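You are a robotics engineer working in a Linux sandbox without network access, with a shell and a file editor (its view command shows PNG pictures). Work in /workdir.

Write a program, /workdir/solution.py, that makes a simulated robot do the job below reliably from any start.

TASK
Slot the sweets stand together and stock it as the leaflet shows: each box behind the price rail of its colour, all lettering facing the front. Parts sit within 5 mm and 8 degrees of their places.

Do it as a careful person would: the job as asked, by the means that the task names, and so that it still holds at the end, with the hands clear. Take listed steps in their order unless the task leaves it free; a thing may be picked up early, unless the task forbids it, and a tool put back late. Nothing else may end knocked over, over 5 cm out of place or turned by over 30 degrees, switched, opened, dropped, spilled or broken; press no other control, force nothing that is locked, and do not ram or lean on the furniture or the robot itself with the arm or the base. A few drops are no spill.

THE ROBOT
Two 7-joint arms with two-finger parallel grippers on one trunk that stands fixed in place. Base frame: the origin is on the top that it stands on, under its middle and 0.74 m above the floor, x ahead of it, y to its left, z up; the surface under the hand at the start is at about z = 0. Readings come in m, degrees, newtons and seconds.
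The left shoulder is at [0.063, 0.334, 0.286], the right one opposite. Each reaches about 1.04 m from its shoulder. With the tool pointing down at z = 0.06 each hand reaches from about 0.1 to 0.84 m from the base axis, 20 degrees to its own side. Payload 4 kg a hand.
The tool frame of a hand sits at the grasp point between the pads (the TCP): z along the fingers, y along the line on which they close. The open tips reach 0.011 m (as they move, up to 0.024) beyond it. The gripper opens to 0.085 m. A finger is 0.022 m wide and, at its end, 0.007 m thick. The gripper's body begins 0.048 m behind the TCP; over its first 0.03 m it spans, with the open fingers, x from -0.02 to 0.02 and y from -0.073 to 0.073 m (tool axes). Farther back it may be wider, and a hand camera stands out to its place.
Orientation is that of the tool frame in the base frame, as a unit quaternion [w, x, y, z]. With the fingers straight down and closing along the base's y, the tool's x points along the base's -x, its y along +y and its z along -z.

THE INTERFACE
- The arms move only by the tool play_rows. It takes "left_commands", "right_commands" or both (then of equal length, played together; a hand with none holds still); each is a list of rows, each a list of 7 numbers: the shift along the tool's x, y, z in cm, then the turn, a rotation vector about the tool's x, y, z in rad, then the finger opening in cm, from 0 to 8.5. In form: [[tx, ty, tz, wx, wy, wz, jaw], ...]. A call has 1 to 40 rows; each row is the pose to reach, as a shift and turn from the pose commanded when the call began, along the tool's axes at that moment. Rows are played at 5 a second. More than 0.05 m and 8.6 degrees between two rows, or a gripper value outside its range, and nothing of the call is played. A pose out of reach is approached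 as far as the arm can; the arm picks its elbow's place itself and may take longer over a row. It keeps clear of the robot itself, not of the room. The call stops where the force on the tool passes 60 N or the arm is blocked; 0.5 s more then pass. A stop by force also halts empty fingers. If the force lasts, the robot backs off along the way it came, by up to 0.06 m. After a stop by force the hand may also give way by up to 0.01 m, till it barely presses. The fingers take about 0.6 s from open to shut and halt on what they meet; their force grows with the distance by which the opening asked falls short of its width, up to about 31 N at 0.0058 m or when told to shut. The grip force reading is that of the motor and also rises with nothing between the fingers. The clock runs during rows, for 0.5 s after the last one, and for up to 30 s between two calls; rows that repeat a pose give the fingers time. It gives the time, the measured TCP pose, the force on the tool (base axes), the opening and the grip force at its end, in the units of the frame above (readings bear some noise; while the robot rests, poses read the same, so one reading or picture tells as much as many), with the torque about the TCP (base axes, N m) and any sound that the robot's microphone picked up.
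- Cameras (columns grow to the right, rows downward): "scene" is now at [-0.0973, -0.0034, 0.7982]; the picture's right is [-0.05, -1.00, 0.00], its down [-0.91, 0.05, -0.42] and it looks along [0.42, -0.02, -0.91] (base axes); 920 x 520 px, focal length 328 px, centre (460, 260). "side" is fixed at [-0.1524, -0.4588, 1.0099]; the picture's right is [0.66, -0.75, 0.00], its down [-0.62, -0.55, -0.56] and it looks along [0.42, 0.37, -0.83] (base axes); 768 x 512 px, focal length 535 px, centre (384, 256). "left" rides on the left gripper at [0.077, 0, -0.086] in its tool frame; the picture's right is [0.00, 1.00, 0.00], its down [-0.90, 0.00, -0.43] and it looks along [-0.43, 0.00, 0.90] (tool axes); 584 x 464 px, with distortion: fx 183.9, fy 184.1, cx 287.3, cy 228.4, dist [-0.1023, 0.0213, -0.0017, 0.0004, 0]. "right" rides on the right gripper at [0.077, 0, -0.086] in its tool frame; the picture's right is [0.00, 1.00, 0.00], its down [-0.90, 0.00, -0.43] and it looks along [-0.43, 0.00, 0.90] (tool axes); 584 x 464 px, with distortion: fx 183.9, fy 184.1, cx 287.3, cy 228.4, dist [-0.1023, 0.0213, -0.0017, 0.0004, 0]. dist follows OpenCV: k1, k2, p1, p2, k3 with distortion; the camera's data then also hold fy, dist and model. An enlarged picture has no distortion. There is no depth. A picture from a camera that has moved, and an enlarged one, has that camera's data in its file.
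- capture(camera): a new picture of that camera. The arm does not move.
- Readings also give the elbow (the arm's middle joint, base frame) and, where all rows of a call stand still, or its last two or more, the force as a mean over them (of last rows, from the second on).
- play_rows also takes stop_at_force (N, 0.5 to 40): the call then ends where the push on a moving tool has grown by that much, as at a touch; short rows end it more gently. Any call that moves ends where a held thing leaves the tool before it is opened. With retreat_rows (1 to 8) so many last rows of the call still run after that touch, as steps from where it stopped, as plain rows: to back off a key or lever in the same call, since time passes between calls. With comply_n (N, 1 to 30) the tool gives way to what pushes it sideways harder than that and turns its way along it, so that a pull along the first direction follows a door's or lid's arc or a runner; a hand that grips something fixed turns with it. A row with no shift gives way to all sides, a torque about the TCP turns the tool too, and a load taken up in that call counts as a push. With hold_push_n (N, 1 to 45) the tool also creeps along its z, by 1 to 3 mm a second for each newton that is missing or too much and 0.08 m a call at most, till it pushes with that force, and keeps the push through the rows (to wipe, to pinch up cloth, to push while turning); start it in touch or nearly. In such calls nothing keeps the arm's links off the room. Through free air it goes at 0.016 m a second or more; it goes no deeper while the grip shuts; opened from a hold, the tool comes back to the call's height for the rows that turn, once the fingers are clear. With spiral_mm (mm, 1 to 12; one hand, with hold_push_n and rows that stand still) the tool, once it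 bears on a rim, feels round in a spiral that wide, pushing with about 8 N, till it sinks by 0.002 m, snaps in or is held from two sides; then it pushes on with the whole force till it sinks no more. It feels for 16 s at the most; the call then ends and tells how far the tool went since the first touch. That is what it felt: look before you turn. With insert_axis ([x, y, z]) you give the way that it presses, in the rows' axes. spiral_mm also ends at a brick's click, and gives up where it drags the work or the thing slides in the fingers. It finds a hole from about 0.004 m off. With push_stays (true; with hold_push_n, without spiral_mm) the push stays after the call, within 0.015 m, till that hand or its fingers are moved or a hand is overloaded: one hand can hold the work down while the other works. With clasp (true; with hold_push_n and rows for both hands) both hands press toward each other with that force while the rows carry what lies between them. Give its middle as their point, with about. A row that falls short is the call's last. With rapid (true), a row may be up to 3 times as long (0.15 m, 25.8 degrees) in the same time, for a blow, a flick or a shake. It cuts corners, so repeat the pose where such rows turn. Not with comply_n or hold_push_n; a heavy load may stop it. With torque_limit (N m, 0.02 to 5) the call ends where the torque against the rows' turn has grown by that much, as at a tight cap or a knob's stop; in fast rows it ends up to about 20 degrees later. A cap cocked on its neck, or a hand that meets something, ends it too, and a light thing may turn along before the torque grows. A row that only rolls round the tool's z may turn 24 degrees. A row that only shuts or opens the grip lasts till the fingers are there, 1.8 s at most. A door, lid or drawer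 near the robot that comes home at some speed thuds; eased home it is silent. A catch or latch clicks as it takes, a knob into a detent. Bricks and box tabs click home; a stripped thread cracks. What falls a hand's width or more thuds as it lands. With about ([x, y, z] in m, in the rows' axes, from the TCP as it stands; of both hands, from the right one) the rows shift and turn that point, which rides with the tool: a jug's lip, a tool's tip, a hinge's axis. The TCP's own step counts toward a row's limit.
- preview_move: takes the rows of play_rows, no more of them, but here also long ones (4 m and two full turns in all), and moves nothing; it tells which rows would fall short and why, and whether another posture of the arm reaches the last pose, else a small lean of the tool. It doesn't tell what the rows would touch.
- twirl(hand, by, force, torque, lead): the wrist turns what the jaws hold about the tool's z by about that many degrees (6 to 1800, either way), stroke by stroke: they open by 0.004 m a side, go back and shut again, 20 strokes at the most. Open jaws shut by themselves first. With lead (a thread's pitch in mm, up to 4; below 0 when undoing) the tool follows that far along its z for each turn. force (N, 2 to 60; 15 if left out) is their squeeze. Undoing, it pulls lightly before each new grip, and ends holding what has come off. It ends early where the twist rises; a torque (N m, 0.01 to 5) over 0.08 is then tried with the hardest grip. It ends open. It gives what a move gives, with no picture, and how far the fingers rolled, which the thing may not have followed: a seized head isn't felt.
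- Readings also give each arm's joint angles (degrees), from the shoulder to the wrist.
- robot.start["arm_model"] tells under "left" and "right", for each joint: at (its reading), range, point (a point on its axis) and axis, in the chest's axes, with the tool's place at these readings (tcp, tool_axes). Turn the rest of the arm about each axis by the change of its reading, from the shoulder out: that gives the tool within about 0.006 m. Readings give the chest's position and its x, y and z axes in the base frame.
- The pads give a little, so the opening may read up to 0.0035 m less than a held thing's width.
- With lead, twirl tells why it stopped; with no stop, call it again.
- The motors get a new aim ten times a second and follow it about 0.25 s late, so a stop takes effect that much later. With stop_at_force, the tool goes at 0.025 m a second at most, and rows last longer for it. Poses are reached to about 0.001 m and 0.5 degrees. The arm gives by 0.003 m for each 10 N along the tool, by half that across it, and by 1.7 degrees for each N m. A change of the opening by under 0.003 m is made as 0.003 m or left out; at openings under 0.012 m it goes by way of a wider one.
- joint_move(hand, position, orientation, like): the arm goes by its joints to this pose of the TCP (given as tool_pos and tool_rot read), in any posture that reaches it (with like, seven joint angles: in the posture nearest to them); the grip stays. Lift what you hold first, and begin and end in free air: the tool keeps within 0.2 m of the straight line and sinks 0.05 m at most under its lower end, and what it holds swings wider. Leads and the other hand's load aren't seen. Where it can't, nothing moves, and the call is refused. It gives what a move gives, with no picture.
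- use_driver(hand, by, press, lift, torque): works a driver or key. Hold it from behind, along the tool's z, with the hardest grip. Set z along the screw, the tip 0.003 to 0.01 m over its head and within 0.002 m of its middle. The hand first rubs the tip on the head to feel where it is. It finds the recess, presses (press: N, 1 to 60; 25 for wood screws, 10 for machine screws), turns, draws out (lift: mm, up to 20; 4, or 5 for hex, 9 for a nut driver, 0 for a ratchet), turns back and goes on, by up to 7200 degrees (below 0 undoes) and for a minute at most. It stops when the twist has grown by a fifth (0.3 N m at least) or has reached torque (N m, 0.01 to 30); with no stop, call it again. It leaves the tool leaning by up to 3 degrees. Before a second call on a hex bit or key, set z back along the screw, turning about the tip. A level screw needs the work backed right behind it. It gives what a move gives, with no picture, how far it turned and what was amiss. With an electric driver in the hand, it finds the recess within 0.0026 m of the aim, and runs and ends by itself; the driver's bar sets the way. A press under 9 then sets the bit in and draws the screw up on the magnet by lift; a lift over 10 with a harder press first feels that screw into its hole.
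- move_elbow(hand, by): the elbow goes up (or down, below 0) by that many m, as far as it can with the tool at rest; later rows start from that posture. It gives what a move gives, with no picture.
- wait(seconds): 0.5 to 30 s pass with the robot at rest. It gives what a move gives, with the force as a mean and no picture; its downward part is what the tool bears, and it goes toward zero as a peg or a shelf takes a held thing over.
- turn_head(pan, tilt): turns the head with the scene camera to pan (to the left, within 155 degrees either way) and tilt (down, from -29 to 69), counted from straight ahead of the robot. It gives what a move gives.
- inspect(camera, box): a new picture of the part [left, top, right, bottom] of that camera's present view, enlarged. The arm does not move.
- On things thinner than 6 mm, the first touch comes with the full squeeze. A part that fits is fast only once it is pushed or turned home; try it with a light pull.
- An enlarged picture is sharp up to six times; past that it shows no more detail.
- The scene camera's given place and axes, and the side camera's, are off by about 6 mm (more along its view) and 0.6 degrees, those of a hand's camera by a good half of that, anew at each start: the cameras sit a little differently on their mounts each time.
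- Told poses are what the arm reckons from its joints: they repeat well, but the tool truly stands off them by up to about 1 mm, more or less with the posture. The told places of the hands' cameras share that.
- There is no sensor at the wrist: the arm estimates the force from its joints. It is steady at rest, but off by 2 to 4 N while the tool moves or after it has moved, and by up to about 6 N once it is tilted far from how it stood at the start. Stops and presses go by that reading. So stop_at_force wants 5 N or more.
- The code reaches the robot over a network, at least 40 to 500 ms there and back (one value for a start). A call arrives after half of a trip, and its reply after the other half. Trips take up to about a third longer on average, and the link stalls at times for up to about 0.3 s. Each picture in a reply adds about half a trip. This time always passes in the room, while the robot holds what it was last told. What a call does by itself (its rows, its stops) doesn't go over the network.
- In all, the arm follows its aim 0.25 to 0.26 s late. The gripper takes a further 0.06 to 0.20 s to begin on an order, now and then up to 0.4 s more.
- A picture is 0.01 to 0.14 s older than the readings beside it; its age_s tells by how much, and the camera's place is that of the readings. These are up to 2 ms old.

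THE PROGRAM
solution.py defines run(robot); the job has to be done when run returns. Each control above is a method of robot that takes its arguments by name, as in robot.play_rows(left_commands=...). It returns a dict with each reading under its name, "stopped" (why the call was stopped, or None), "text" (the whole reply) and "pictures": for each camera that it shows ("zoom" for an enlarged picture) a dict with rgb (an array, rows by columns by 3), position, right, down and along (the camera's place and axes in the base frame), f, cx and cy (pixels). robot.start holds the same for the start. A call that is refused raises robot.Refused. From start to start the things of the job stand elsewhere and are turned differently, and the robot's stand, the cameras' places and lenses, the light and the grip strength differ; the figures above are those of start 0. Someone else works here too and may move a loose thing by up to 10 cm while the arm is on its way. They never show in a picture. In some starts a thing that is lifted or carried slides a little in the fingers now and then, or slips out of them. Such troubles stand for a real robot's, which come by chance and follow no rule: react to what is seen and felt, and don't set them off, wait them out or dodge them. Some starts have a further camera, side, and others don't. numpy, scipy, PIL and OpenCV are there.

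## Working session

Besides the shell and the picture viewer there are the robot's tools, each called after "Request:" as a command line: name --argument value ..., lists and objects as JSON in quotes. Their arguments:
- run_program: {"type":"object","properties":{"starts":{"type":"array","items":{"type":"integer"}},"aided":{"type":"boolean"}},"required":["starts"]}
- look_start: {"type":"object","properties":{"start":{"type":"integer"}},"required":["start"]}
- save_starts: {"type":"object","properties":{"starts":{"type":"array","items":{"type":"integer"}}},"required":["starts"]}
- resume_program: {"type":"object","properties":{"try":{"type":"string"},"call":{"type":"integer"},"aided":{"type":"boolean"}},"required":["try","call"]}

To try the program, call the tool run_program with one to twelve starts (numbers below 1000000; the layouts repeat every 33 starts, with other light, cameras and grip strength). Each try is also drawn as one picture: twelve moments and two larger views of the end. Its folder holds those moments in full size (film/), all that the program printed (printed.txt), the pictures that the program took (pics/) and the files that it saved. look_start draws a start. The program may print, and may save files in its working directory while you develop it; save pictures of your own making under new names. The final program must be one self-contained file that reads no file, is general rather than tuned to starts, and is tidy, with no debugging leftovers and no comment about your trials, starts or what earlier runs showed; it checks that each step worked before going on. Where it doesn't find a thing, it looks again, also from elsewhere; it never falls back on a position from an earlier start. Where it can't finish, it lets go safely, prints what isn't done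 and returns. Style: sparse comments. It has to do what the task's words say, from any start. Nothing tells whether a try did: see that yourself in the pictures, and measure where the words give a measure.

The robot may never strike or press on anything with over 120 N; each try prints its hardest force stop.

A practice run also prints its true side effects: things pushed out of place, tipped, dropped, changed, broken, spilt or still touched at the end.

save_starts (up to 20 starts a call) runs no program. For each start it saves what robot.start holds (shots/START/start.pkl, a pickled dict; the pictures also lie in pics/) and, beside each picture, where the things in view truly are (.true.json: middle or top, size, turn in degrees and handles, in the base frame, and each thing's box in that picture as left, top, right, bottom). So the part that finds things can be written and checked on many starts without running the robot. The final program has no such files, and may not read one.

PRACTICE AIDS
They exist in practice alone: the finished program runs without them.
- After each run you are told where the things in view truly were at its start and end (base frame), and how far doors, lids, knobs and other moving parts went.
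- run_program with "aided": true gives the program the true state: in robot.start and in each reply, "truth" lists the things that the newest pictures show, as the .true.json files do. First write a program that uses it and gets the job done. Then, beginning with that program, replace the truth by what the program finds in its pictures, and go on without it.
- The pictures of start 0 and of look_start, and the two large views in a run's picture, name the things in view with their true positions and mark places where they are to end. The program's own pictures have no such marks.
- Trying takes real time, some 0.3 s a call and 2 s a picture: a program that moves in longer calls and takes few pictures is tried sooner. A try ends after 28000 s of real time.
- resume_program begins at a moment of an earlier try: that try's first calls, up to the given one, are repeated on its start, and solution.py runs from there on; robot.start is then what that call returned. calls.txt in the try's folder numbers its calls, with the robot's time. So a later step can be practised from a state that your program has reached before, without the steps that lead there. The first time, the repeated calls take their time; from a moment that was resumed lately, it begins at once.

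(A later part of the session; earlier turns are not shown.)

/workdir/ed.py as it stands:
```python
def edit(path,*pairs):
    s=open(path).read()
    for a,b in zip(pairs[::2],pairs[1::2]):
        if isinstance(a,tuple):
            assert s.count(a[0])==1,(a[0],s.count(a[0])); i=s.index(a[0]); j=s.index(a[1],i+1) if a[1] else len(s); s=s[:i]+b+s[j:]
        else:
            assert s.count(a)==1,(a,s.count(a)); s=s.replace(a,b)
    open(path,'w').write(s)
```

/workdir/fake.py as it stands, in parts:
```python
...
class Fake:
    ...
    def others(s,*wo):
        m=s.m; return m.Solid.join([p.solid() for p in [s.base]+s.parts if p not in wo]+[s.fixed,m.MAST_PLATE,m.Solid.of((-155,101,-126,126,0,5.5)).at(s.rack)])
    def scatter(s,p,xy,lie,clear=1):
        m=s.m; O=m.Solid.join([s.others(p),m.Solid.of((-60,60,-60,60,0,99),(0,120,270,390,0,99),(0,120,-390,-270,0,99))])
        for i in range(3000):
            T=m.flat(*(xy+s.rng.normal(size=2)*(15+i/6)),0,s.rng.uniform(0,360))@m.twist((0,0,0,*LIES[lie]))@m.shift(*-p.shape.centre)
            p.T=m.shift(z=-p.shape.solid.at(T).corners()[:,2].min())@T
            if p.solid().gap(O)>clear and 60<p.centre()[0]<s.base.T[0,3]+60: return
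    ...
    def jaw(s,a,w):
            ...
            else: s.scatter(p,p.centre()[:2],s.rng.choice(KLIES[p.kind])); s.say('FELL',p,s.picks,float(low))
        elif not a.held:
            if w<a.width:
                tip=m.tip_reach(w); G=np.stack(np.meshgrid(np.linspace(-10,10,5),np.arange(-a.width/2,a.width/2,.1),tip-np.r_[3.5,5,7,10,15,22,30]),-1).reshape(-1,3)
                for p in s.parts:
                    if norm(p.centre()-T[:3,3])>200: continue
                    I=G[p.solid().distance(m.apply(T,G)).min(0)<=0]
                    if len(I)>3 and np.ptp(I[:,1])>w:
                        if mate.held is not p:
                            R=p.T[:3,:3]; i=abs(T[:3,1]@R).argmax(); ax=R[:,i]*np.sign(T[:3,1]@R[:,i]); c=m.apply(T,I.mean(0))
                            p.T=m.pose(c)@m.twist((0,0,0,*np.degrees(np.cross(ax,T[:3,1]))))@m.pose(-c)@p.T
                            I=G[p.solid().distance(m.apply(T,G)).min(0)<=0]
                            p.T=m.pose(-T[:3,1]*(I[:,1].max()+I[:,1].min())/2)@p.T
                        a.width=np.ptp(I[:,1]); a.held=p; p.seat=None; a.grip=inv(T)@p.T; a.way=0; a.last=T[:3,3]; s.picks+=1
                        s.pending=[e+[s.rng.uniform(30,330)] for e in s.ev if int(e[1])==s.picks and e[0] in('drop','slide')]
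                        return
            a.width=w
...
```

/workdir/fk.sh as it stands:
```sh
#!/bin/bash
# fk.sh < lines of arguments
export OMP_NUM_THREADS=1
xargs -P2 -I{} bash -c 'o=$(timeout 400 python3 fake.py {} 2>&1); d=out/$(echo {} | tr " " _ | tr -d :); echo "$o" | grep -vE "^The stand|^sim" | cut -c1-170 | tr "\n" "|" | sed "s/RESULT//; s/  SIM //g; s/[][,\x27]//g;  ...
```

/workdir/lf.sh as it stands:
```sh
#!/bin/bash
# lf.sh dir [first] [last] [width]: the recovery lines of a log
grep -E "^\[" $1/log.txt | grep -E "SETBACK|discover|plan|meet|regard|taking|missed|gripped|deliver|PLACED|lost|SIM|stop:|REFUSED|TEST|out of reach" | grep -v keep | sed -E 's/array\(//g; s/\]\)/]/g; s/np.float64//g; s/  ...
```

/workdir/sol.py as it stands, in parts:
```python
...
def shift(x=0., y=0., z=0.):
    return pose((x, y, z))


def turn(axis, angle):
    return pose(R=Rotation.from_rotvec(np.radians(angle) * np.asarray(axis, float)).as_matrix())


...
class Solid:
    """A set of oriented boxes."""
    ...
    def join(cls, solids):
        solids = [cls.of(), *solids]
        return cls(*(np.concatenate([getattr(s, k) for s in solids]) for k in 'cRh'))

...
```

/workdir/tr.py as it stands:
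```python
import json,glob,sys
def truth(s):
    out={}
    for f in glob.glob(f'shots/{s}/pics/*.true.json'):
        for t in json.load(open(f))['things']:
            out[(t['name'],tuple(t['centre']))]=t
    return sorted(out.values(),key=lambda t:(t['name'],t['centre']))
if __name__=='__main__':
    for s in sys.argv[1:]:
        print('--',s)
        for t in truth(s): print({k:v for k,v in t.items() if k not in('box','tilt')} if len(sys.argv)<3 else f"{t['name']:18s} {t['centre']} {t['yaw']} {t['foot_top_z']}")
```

```bash
cd /workdir && cat > /tmp/e.py <<'EOF'
from ed import edit
edit('fake.py', "        m=s.m; O=m.Solid.join([s.others(p)", """        if lie in('lean','rack'):
            m=s.m; p.T=s.rack@(m.shift(1.5,15,19)@m.turn(m.Y,-67) if lie=='lean' else m.shift(-10,8,18+p.shape.size[0]/2)@m.turn(m.Y,90)); return
        m=s.m; O=m.Solid.join([s.others(p)""",
"                        if mate.held is not p:", "                        if mate.held is not p and not(s.opt.get('stay') and s.picks==1):")
EOF
PYTHONPATH=/workdir python3 /tmp/e.py; grep -n "126,126" fake.py | cut -c1-200; ./fk.sh <<'EOF'
5 from:5 upto:6 drop:1:lean
5 from:5 upto:6 drop:1:lean stay:1
1 from:5 upto:6 drop:1:lean stay:1
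4 from:5 upto:6 drop:1:lean
2 from:6 upto:9 drop:1:rack
3 upto:1
EOF
./lf.sh out/5_from5_upto6_drop1lean_stay1 1 40 170
```

```text
113:        m=s.m; return m.Solid.join([p.solid() for p in [s.base]+s.parts if p not in wo]+[s.fixed,m.MAST_PLATE,m.Solid.of((-155,101,-126,126,0,5.5)).at(s.rack)])
233:        add([((a+4,a+40,-126,126,0,16),'wood') for a in(-176,-132,-88,-44,0,44)]+[((-155,101,-126,126,0,5.5),'dark')],s.rack)
14 DROP yellow header lean 251. -556. 31.|40 HIT hand right yellow header 2 -14.5|40 HIT held green rail yellow header 2|65 HIT hand right yellow header 3 -13.7|65 HIT held green rail yellow header 3|90 HIT hand right yellow header 4 -14.1|90 HIT held green rail yellow header 4|115 HIT hand right yellow header 5 -14.2|115 HIT held green rail yellow header 5|140 HIT hand right yellow header 6 -19.3|140 HIT held green rail yellow header 6|165 HIT hand right yellow header 7 -19.2|165 HIT held green rail yellow header 7|190 HIT hand right yellow header 8 -13.7|190 HIT held green rail yellow header 8|Not done: header. | 5 from:5 upto:6 drop:1:lean stay:1 seated 5 of 6 picks 8 calls 208| cpu 53 8sb 0ho 0as
14 DROP yellow header lean 251. -556. 31.|40 HIT hand right yellow header 2 -14.3|40 HIT held green rail yellow header 2|65 HIT hand right yellow header 3 -13.7|65 HIT held green rail yellow header 3|90 HIT hand right yellow header 4 -14.2|90 HIT held green rail yellow header 4|115 HIT hand right yellow header 5 -14.1|115 HIT held green rail yellow header 5|140 HIT hand right yellow header 6 -19.3|140 HIT held green rail yellow header 6|165 HIT hand right yellow header 7 -19.3|165 HIT held green rail yellow header 7|190 HIT hand right yellow header 8 -13.7|190 HIT held green rail yellow header 8|Not done: header. | 5 from:5 upto:6 drop:1:lean seated 5 of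 6 picks 8 calls 208| cpu 52 8sb 0ho 0as
13 DROP yellow header lean 296. -520. 31.|36 DRAGGED yellow header| 1 from:5 upto:6 drop:1:lean stay:1 seated 6 of 6 picks 3 calls 89| cpu 76 2sb 1ho 0as
13 DROP blue rail rack 354. -477. 20.| 2 from:6 upto:9 drop:1:rack seated 9 of 9 picks 5 calls 112| cpu 19 1sb 1ho 0as
 3 upto:1 seated 1 of 1 picks 1 calls 28| cpu 4 0sb 0ho 0as
14 DROP yellow header lean 349. -172. 31.|40 HIT hand right yellow header 2 -14.5|40 HIT held green rail yellow header 2|64 HIT hand right yellow header 3 -14.4|64 HIT held green rail yellow header 3|88 HIT hand right yellow header 4 -14.4|88 HIT held green rail yellow header 4|112 HIT hand right yellow header 5 -14.0|112 HIT held green rail yellow header 5|133 DRAGGED yellow header|294 HIT held yellow header green rail 6| 4 from:5 upto:6 drop:1:lean seated 6 of 6 picks 7 calls 318| cpu 202 7sb 1ho 0as
[5] plan header right cost 3.8 at [275 -575 6 0 0 -9] G [0 -6 51] [0 0.26 -0.97] [0 -1 -0.3] 5 22 0 25 
[12] gripped 4.9 [0 0 0] [-0.02 0.03 -0 -0 0 0 ]
[14] SIM DROP yellow header lean [251 -556 31]
[15] SETBACK the yellow header slipped out of the right hand
[17] lost yellow header [514 -234 371]
[25] discover header yellow [514 -234 371] 0.0 0
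[25] discover header yellow [251 -556 32] 0.84 143
[31] discover header yellow [251 -556 32] 0.77 248
[33] plan header right cost 24.5 at [279 -560 20 -5 -67 -8] G [10 -24 34] [-0.96 0 -0.28] [0 1 0] 60.97641192726078 74.97641192726078 0 25 RELAY
[41] missed True 5.400000000000077 [0.03 -0.02 -0.01 -0 0 -0 ]
[41] SIM HIT hand right yellow header 2 -14.539166230207545
[41] SIM HIT held green rail yellow header 2
[43] SETBACK the fingers did not get hold of the yellow header
[43] lost yellow header [251 -556 32]
[51] discover header yellow [251 -556 32] 0.85 247
[57] discover header yellow [251 -556 32] 0.76 250
[59] plan header right cost 25.3 at [279 -560 20 -5 -67 -8] G [10 -24 34] [-0.96 0 -0.28] [0 -1 0] 60.97641192726078 74.97641192726078 0 25 RELAY
[67] missed True 3.9000000000000554 [-0.03 0.02 -0.01 0 -0 -0 ]
[67] SIM HIT hand right yellow header 3 -13.72656432175
[67] SIM HIT held green rail yellow header 3
[69] SETBACK the fingers did not get hold of the yellow header
[69] lost yellow header [251 -556 32]
[77] discover header yellow [251 -556 32] 0.87 253
[83] discover header yellow [251 -556 32] 0.77 249
[85] plan header right cost 26.0 at [279 -560 20 -5 -67 -8] G [10 0 34] [-0.96 0 -0.28] [0 1 0] 60.97641192726078 74.97641192726078 0 25 RELAY
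[93] missed True 3.9000000000000554 [0.03 -0.03 -0.01 -0 0 -0 ]
[93] SIM HIT hand right yellow header 4 -14.138900677504765
[93] SIM HIT held green rail yellow header 4
[95] SETBACK the fingers did not get hold of the yellow header
[95] lost yellow header [251 -556 32]
[103] discover header yellow [251 -556 32] 0.84 245
[109] discover header yellow [251 -556 32] 0.75 247
[111] plan header right cost 26.9 at [279 -560 20 -5 -67 -8] G [10 0 34] [-0.96 0 -0.28] [0 -1 0] 60.97641192726078 74.97641192726078 0 25 RELAY
[119] missed True 3.9000000000000554 [-0.03 0.03 -0.02 0 -0 -0 ]
[119] SIM HIT hand right yellow header 5 -14.161321989926584
[119] SIM HIT held green rail yellow header 5
[121] SETBACK the fingers did not get hold of the yellow header
[121] lost yellow header [251 -556 32]
[129] discover header yellow [251 -556 32] 0.85 248
[135] discover header yellow [251 -556 32] 0.77 249
```

```bash
cd /workdir && ls && wc src/*.py fake.py && cat src/p4_plan.py
```

```text
a.txt
b.txt
base_lib.py
bases.pkl
build.py
cases
cases.py
cases_make.py
cshow.py
ctest.py
dbg.py
droptest.py
ed.py
fake.py
fk.sh
kview.py
lastrun.sh
lay.py
lf.sh
lg.sh
m.png
m0.png
m1.png
m18.png
m9.png
m_base.py
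m_hand.py
m_room.py
m_shelf.py
m_side.py
m_side2.py
m_side3.py
meas.py
mont.py
old
out
pics
replay.py
runs
shots
sol.py
solution.py
src
start0
t_cal.py
t_cart.py
t_cart2.py
t_det.py
t_grab.py
t_ik.py
t_ink.py
t_leaf.py
t_lean.py
t_mast.py
t_over.py
t_plan.py
t_px.py
t_red.py
t_stock.py
t_tan.py
t_top.py
t_track.py
t_why.py
t_x.py
tr.py
tr_start12.pkl
tr_start16.pkl
xb.pkl
    41    299   2360 src/dev.py
   397   2325  16745 src/p1_geom.py
   534   3464  27108 src/p2_vision.py
   135    609   5780 src/p3_robot.py
   309   2282  16155 src/p4_plan.py
   540   3344  28006 src/p5_job.py
   554   3525  30028 src/p6_job.py
     8     29    266 src/p9_run.py
   257   1030  18414 fake.py
  2775  16907 144862 total
# ---------------------------------------------------------------- planning

HOVER = 60.
Way = namedtuple('Way', 'cost goal lean posture')
TILTS = ((0, 0.), (15, 2.), (-15, 2.), (30, 5.), (-30, 5.), (45, 10.), (-45, 10.))


def along_y(offsets, heights):
    return [((0, y, z), abs(y) / 12 + 2 * i) for y in offsets for i, z in enumerate(heights)]


# For each kind: the closing axis, the width there, openings to come with, the one to leave with, fingertip spots.
HOLDS = {
    'side': [(Y, 8, (24,), 22, [((34, 0, 78), 0), ((29, 0, 76), 1), ((40, 0, 80), 1), ((-12, 0, 46), 8)], 0)],
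    'shelf': [(X, 56, (70, 64), 66, along_y((0, 18, -18, 36, -36, 54, -54, 70, -70), (-2.5, 2.5, 6.)), 0)],
    'header': [(X, 5, (22,), 18, along_y((0, 30, -30, 60, -60), (28, 38)), 0)],
    'rail': [(X, 4, (20, 14), 13, along_y((0, 20, -20, 40, -40, 60, -60, 72, -72), (12,)), 0)],
    'box': [(Y, 40, (54, 47), 48, along_y((0,), (28, 34, 42)), 0), (X, 30, (44, 37), 37, along_y((0,), (36, 44)), 6)],
}
# Further holds, from any side, on parts that have fallen: the closing axis, the width there, spots midway in the part.
LENGTHWISE = (0, 24, -24, 48, -48, 70, -70)
SPARE_HOLDS = {
    'side': [(X, 22, [(POST_X, 0, 125), (POST_X, 0, 155)]), (Z, 66, [(-35, 0, 33)]), (Z, 45, [(-72, 0, 22.5)]),
             (Y, 8, [(x, 0, 18) for x in (-80, -30, 30, 80)] + [(88, 0, 70), (88, 0, 150)])],
    'shelf': [(axis, width, [(0, y, 6) for y in (*LENGTHWISE, 92, -92)]) for axis, width in ((X, 56), (Z, 12))],
    'header': [(Z, 62, [(0, y, 31) for y in LENGTHWISE]), (X, 5, [(0, y, 31) for y in (*LENGTHWISE, 95, -95)])],
    'rail': [(axis, width, [(0, y, 13) for y in LENGTHWISE]) for axis, width in ((Z, 26), (X, 4))],
    'box': [(axis, width, [(0, 0, z) for z in (15, 28, 41)]) for axis, width in ((Y, 40), (X, 30))] + [(Z, 56, [(0, 0, 28)])],
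}


class Grasp:
    """A pose of the tool in a part's frame: its fingertips at the spot, coming along down and then tilted."""

    def __init__(self, spot, axis, down, tilt, width, openings, release, cost, askew=0):
        R = np.array([np.cross(axis, down), axis, down]).T
        self.G = pose(spot) @ turn(axis, tilt) @ pose(R=R) @ shift(z=-tip_reach(width))
        self.width, self.openings, self.release, self.cost, self.askew = width, openings, release, cost, askew


def grasps(kind):
    for axis, width, openings, release, spots, extra in HOLDS[kind]:
        for (spot, price), (tilt, toll), sign in itertools.product(spots, TILTS, (1, -1)):
            lift = 9 * np.sin(np.radians(abs(tilt))) if kind in ('shelf', 'rail') else 0
            yield Grasp(spot + lift * Z, sign * axis, -Z, tilt, width, openings, release, extra + price + toll)


def spare_grasps(kind):
    """Thin parts that lean are also taken askew, by two opposite corners of their section."""
    shape = SHAPES[kind]
    for axis, width, spots in SPARE_HOLDS[kind]:
        for down, spot, (tilt, toll), sign in itertools.product((X, Y, Z, -X, -Y, -Z), spots, TILTS, (1, -1)):
            half = abs(down) @ shape.size / 2
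            if down @ axis or abs(tilt) > 6 * half:
                continue
            depth = min(half - .4, 5) - 11 * np.sin(np.radians(abs(tilt))) * (half < 14)
            cost = norm(spot - shape.centre) / 16 + toll * (1 + 2 * (half < 5))
            for short in (0, 3, 8, 11)[:1 + (half > 5) + 2 * (half > 12)]:
                yield Grasp(spot + (depth - short) * down, sign * axis, down, tilt, width, (width + 14, width + 8), width + 12,
                            cost + short)
            for askew, short in itertools.product((8, -8, 16, -16, 24, -24), (0, 1, 2)) if half < 7 else ():
                R = turn(np.cross(down, axis), askew)[:3, :3]
                across = width * (R @ axis @ axis) + 2 * half * abs(R @ axis @ down)
                tips = spot + (depth - short) * down + np.sign(askew) * (width * axis - across * R @ axis) / 2
                yield Grasp(tips, sign * R @ axis, R @ down, tilt, across, (across + 14, across + 8), width + 12,
                            cost + 3 + abs(askew) / 8 + 2 * short, abs(askew))


GRASPS = {kind: sorted(grasps(kind), key=lambda g: g.cost) for kind in HOLDS}
SPARE_GRASPS = {kind: sorted(spare_grasps(kind), key=lambda g: g.cost) for kind in HOLDS}


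class Room:
    """What an arm has to keep clear of."""

    def __init__(self, solid, spheres, clutter, right_limit):
        self.solid, self.spheres, self.clutter, self.right_limit = solid, spheres, clutter, right_limit

    def hand_gap(self, hand, enough=8.):
        gap = min(hand.gap(self.solid, enough), hand.gap_to_spheres(self.spheres) - 8, hand.corners()[:, 2].min() + 3)
        near = self.clutter[norm(self.clutter[:, :2] - hand.c[:, :2].mean(0), axis=1) < 150]
        return min(gap, hand.distance(near).min(initial=np.inf))

    def arm_gaps(self, arm, q):
        S = arm.kin.spheres(q)
        moving, outer = S[:, 10:].reshape(-1, 4), S[:, 22:].reshape(-1, 4)
        return np.r_[(self.solid.distance(moving[:, :3]) - moving[:, 3]).min(1), sphere_gaps(moving, self.spheres),
                     sphere_gaps(outer, S[0, :9]), (moving[:, 1:3] - moving[:, 3:]).min(0) - (self.right_limit, 0)]


def own_gap(arm, q, hand):
    return hand.gap_to_spheres(arm.kin.spheres(q)[0, :9])


def stances(arm, room, T, up, width):
    """Postures that hover over the tool pose T and can come straight down to it, with their costs."""
    if not arm.kin.spans(T):
        return []
    high = arm.kin.postures(pose(HOVER * up) @ T)
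    if not len(high) or own_gap(arm, high[0], hand_solid(width).at([T, pose(HOVER * up) @ T])) < 14:
        return []
    low, ok = arm.kin.solve(T, high)
    margin = np.minimum(arm.kin.margin(high), arm.kin.margin(low))
    out = []
    for a, b, spare in zip(high[ok], low[ok], margin[ok]):
        gap = room.arm_gaps(arm, [a, b]).min() if spare > 4 else 0
        if gap > 12:
            out.append((max(0, 22 - spare) / 2 + abs(a[2]) / 25 + max(0, 45 - gap) / 6 + max(0, 18 - abs(b[5])) / 3, a))
    return out


def travel(a, b):
    return abs(a - b).max() / 50


class Plan:
    """How an arm takes a part, and the seat that it is for or else the place where it is set aside."""

    def __init__(self, cost, part, arm, grasp, opening, pick, way):
        self.cost, self.part, self.arm, self.grasp, self.opening, self.pick = cost, part, arm, grasp, opening, pick
        self.way, self.seat, self.rest = way, None, None


def crowding(gap):
    return 1.5 * max(0, 6 - gap)


def upward(part, grasp):
    """The way in which a part is lifted."""
    if not part.fallen():
        return part.T[:3, 2]
    closing = (part.T @ grasp.G)[:3, 1]
    return unit(Z - closing[2] * closing)


def pick_gap(room, part, grasp, opening):
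    T, up = part.T @ grasp.G, upward(part, grasp)
    hand = hand_solid(opening).at([pose(h * up) @ T for h in (0, 25, HOVER)])
    if hand.gap(part.solid(), 3.) < 2.9:
        return 0
    return room.hand_gap(Solid.join([hand, hand_solid(grasp.width).at(T)]).at(shift(z=2. * part.fallen())))


def place_gap(room, T, grasp):
    way = [shift(z=h) @ T for h in (0, 25, HOVER)]
    return room.hand_gap(Solid.join([hand_solid(grasp.release).at(way), hand_solid(grasp.width).at(T)]))


def hands_gap(part, G, held, grasp):
    """The gap between a hand that holds the part at G and one that takes it over by the grasp."""
    taking = hand_solid(grasp.openings[0]).at([grasp.G @ shift(z=-h) for h in (0, 25, HOVER)])
    if norm(apply(G, WRIST) - apply(grasp.G, WRIST)) < 260 or taking.gap(part.shape.solid, 3.) < 2.9:
        return 0
    giving = hand_solid(held.release).at([G @ shift(z=-h) for h in (0, 25, HOVER)])
    return Solid.join([giving, hand_solid(held.width).at(G)]).gap(
        Solid.join([taking, hand_solid(grasp.width).at(grasp.G)]), 14.)


def best_place(arm, room, goals, grasp, G, starts, least=2.5):
    """The cheapest way to one of the goals for a part that is held at G."""
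    options = []
    for goal, leans in goals:
        for lean in leans:
            T = goal @ turn(Y, -lean) @ G
            gap = place_gap(room, T, grasp) if T[2, 2] < -.55 else 0
            if gap > least:
                blind = 6 * (T[0, 0] > .3)
                options += [Way(crowding(gap) + blind + cost + min(travel(a, b) + c for c, a in starts), goal, lean, b)
                            for cost, b in stances(arm, room, T, Z, grasp.release)]
                break
    return min(options, key=lambda way: way.cost, default=None)


def best_plan(part, choice, rooms, tolls, onward, banned):
    """The cheapest way for an arm to take the part by a grasp of the choice; onward prices the rest of the way."""
    best, found = None, 0
    for grasp in choice:
        if best and (grasp.cost + 2 > best.cost or found > 8):
            break
        T = part.T @ grasp.G
        for arm, room in rooms.items():
            if T[2, 2] > -.6 or grasp.askew and abs(T[2, 1]) > .17 or (arm, grasp) in banned or not arm.kin.spans(T):
                continue
            gap, opening = max((min(pick_gap(room, part, grasp, w), 6) - 1.5 * i, w)
                               for i, w in enumerate(grasp.openings))
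            if gap < (2. if opening == grasp.openings[0] else .5):
                continue
            picks = [(c + travel(arm.q, q) / 2, q) for c, q in stances(arm, room, T, upward(part, grasp), opening)]
            way = onward(arm, room, grasp, picks) if picks else None
            if way:
                found += 1
                cost = grasp.cost + crowding(gap) + way.cost + tolls[arm]
                if not best or cost < best.cost:
                    pick = min(picks, key=lambda p: p[0] + travel(p[1], way.posture))[1]
                    best = Plan(cost, part, arm, grasp, opening, pick, way)
    return best


def escapes(part, room):
    """Level shifts that a part is free to make and that leave room for the fingers, the short and roomy ones first."""
    solid, scenery, found = part.solid(), room.solid, []
    tall = scenery.corners()[:, 2].reshape(-1, 8).max(1) > solid.corners()[:, 2].min() + 3
    walls = Solid(scenery.c[tall], scenery.R[tall], scenery.h[tall])
    holds = [hand_solid(g.openings[0]).at(shift(z=2) @ part.T @ g.G) for g in SPARE_GRASPS[part.kind]
             if (part.T @ g.G)[2, 2] < -.8 and not g.askew][:120:3]
    for angle in range(0, 360, 10):
        for length in range(20, 201, 20):
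            move = turn(Z, angle)[:3, 0] * length
            if solid.at([pose(move * (1 - k / length)) for k in (0, 10)]).gap(walls) < min(solid.gap(walls), 0) - 2:
                break
            roomy = np.mean([hand.at(pose(move)).gap(walls, 8.) > 7 for hand in holds] or [0])
            found += [(length / 100 - np.sqrt(roomy) + RANDOM.uniform(0, .5), move)] * bool(roomy)
    return [move for _, move in sorted(found, key=lambda r: r[0])]


def presses(arm, room, part, move):
    """Costs, hovering postures and tool poses for pressing on the top of a part while it makes the move."""
    solid, hand = part.solid(), hand_solid(0)
    middle = np.average(solid.c, 0, solid.h.prod(1))
    for offset in (0, 35, -35, 65, -65):
        top = middle + offset * part.T[:3, part.shape.size.argmax()] + 300 * Z
        spot = top - 300 * Z * solid.entry(top, (top - 400 * Z)[None])[0] * 4 / 3
        for (tilt, toll), yaw in itertools.product(TILTS[:5], range(0, 360, 30) if spot[2] > 0 else ()):
            lift = 11 * np.sin(np.radians(abs(tilt)))
            T = flat(*spot + lift * Z, yaw) @ turn(Y, 180 + tilt) @ shift(z=-tip_reach(0))
            way = [shift(z=h) @ pose(k * move) @ T for h, k in ((HOVER, 0), (25, 0), (3, 0), (3, .3), (3, .6), (3, 1), (30, 1))]
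            if arm.kin.spans(T) and (gap := room.hand_gap(hand.at(way))) > 2.5:
                for cost, q in stances(arm, room, T, Z, 0):
                    end, ok = arm.kin.solve(way[-2], q)
                    if ok[0] and arm.kin.margin(end)[0] > 8 and room.arm_gaps(arm, end).min() > 12:
                        yield cost + toll + crowding(gap) + abs(offset) / 12 + travel(arm.q, q) / 2, q, T


def sweep_gaps(arm, room, q):
    """The least gap to each obstacle over the postures."""
    T = arm.kin.forward(q)[0]
    load = [hand_solid(max(arm.width, arm.jaw))] + ([arm.held.shape.solid.at(arm.grip)] if arm.held else [])
    hand = Solid.join(load).at(T)
    return np.r_[hand.gaps(room.solid, 30.), hand.distance(room.spheres[:, :3]).min(0) - room.spheres[:, 3] - 5,
                 hand.corners()[:, 1:].min(0) - (room.right_limit, 12), own_gap(arm, q[0], hand), room.arm_gaps(arm, q)]


def free_swing(arm, room, a, b, least=8.):
    """Whether the swing keeps well off each obstacle, or at any rate as far as its ends do."""
    q = np.linspace(a, b, int(abs(a - b).max() / 2.5) + 2)
    ends = sweep_gaps(arm, room, q[[0, -1]])
    return ends.min() >= least and (sweep_gaps(arm, room, q) >= np.minimum(22, ends - 2)).all()


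def legs(arm, a, b):
    """The swing from a to b, cut so that the tool keeps near a straight line on each leg."""
    P = arm.kin.forward(np.linspace(a, b, 13))[0][:, :3, 3]
    stray = norm(P - np.linspace(P[0], P[-1], 13), axis=1).max()
    if stray < 140 and P[:, 2].min() > min(P[0, 2], P[-1, 2]) - 30:
        return [b]
    return legs(arm, a, (a + b) / 2) + legs(arm, (a + b) / 2, b)


def glide(arm, room, postures):
    """Rows that follow the swing as far as the arm is fit for them, and whether they will do in place of it."""
    stops = [arm.q, *postures]
    q = np.vstack([np.linspace(a, b, int(abs(a - b).max() * 2) + 2) for a, b in zip(stops, stops[1:])])
    T = arm.kin.forward(q)[0]
    turns = Rotation.from_matrix(T[:-1, :3, :3].transpose(0, 2, 1) @ T[1:, :3, :3]).magnitude()
    done = np.cumsum(np.r_[0, np.maximum(norm(np.diff(T[:, :3, 3], axis=0), axis=1) / 40, np.degrees(turns) / 7.2)])
    n = int(np.ceil(done[-1]))
    picks = np.searchsorted(done, done[-1] * (np.arange(n) + .5) / n).tolist() + [len(q) - 1]
    way = [arm.q]
    for i in picks:
        nearest, ok = arm.kin.solve(T[i], way[-1])
        if not ok[0] or arm.kin.margin(nearest)[0] < 4 or room.arm_gaps(arm, nearest).min() < 8:
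            return list(T[picks[:len(way) - 1]]), False
        way.append(nearest[0])
    way = np.array(way)
    return list(T[picks]), (abs(way[-1] - q[-1]).max() < 22 and arm.kin.margin(way).min() > 12
                            and abs(np.diff(way, axis=0)).max() < 16 and room.arm_gaps(arm, way).min() > 35)


def raised(arm, room, q):
    """Heights to which the hand can rise straight from the posture, with the postures there."""
    out, T = [(0, q)], arm.kin.forward(q)[0][0]
    for h in (50, 100, 160, 230, 300):
        higher, ok = arm.kin.solve(shift(z=h) @ T, out[-1][1])
        pair = np.linspace(out[-1][1], higher[0], 4)
        if not ok[0] or arm.kin.margin(higher)[0] < 5 or \
                (sweep_gaps(arm, room, pair) < np.minimum(8, sweep_gaps(arm, room, pair[:1]) - 1.5)).any():
            break
        out.append((h, higher[0]))
    return out


def route(arm, room, goal):
    """How far to rise first, the postures to swing through, and how far to sink at the end."""
    if free_swing(arm, room, arm.q, goal):
        return 0, legs(arm, arm.q, goal), 0
    pairs = sorted(itertools.product(raised(arm, room, arm.q), raised(arm, room, goal)), key=lambda p: p[0][0] + p[1][0])
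    for least in (8., -np.inf):
        for (rise, a), (sink, b) in pairs:
            if free_swing(arm, room, a, b, least):
                return rise, legs(arm, a, b), sink
    for attempt in range(300):
        (rise, a), (sink, b) = pairs[-1 - RANDOM.integers(min(len(pairs), 8))]
        mix = RANDOM.uniform(size=7)
        via = (a * mix + b * (1 - mix) + RANDOM.uniform(size=7) * (0, -30, 0, -25, 0, 25, 0)
               + RANDOM.normal(size=7) * attempt / 12)
        if arm.kin.margin(via)[0] > 5 and sweep_gaps(arm, room, via[None]).min() > 25 \
                and free_swing(arm, room, a, via, -np.inf) and free_swing(arm, room, via, b, -np.inf):
            return rise, legs(arm, a, via) + legs(arm, via, b), sink
    raise Setback(f'no free way for the {arm.name} arm')
```

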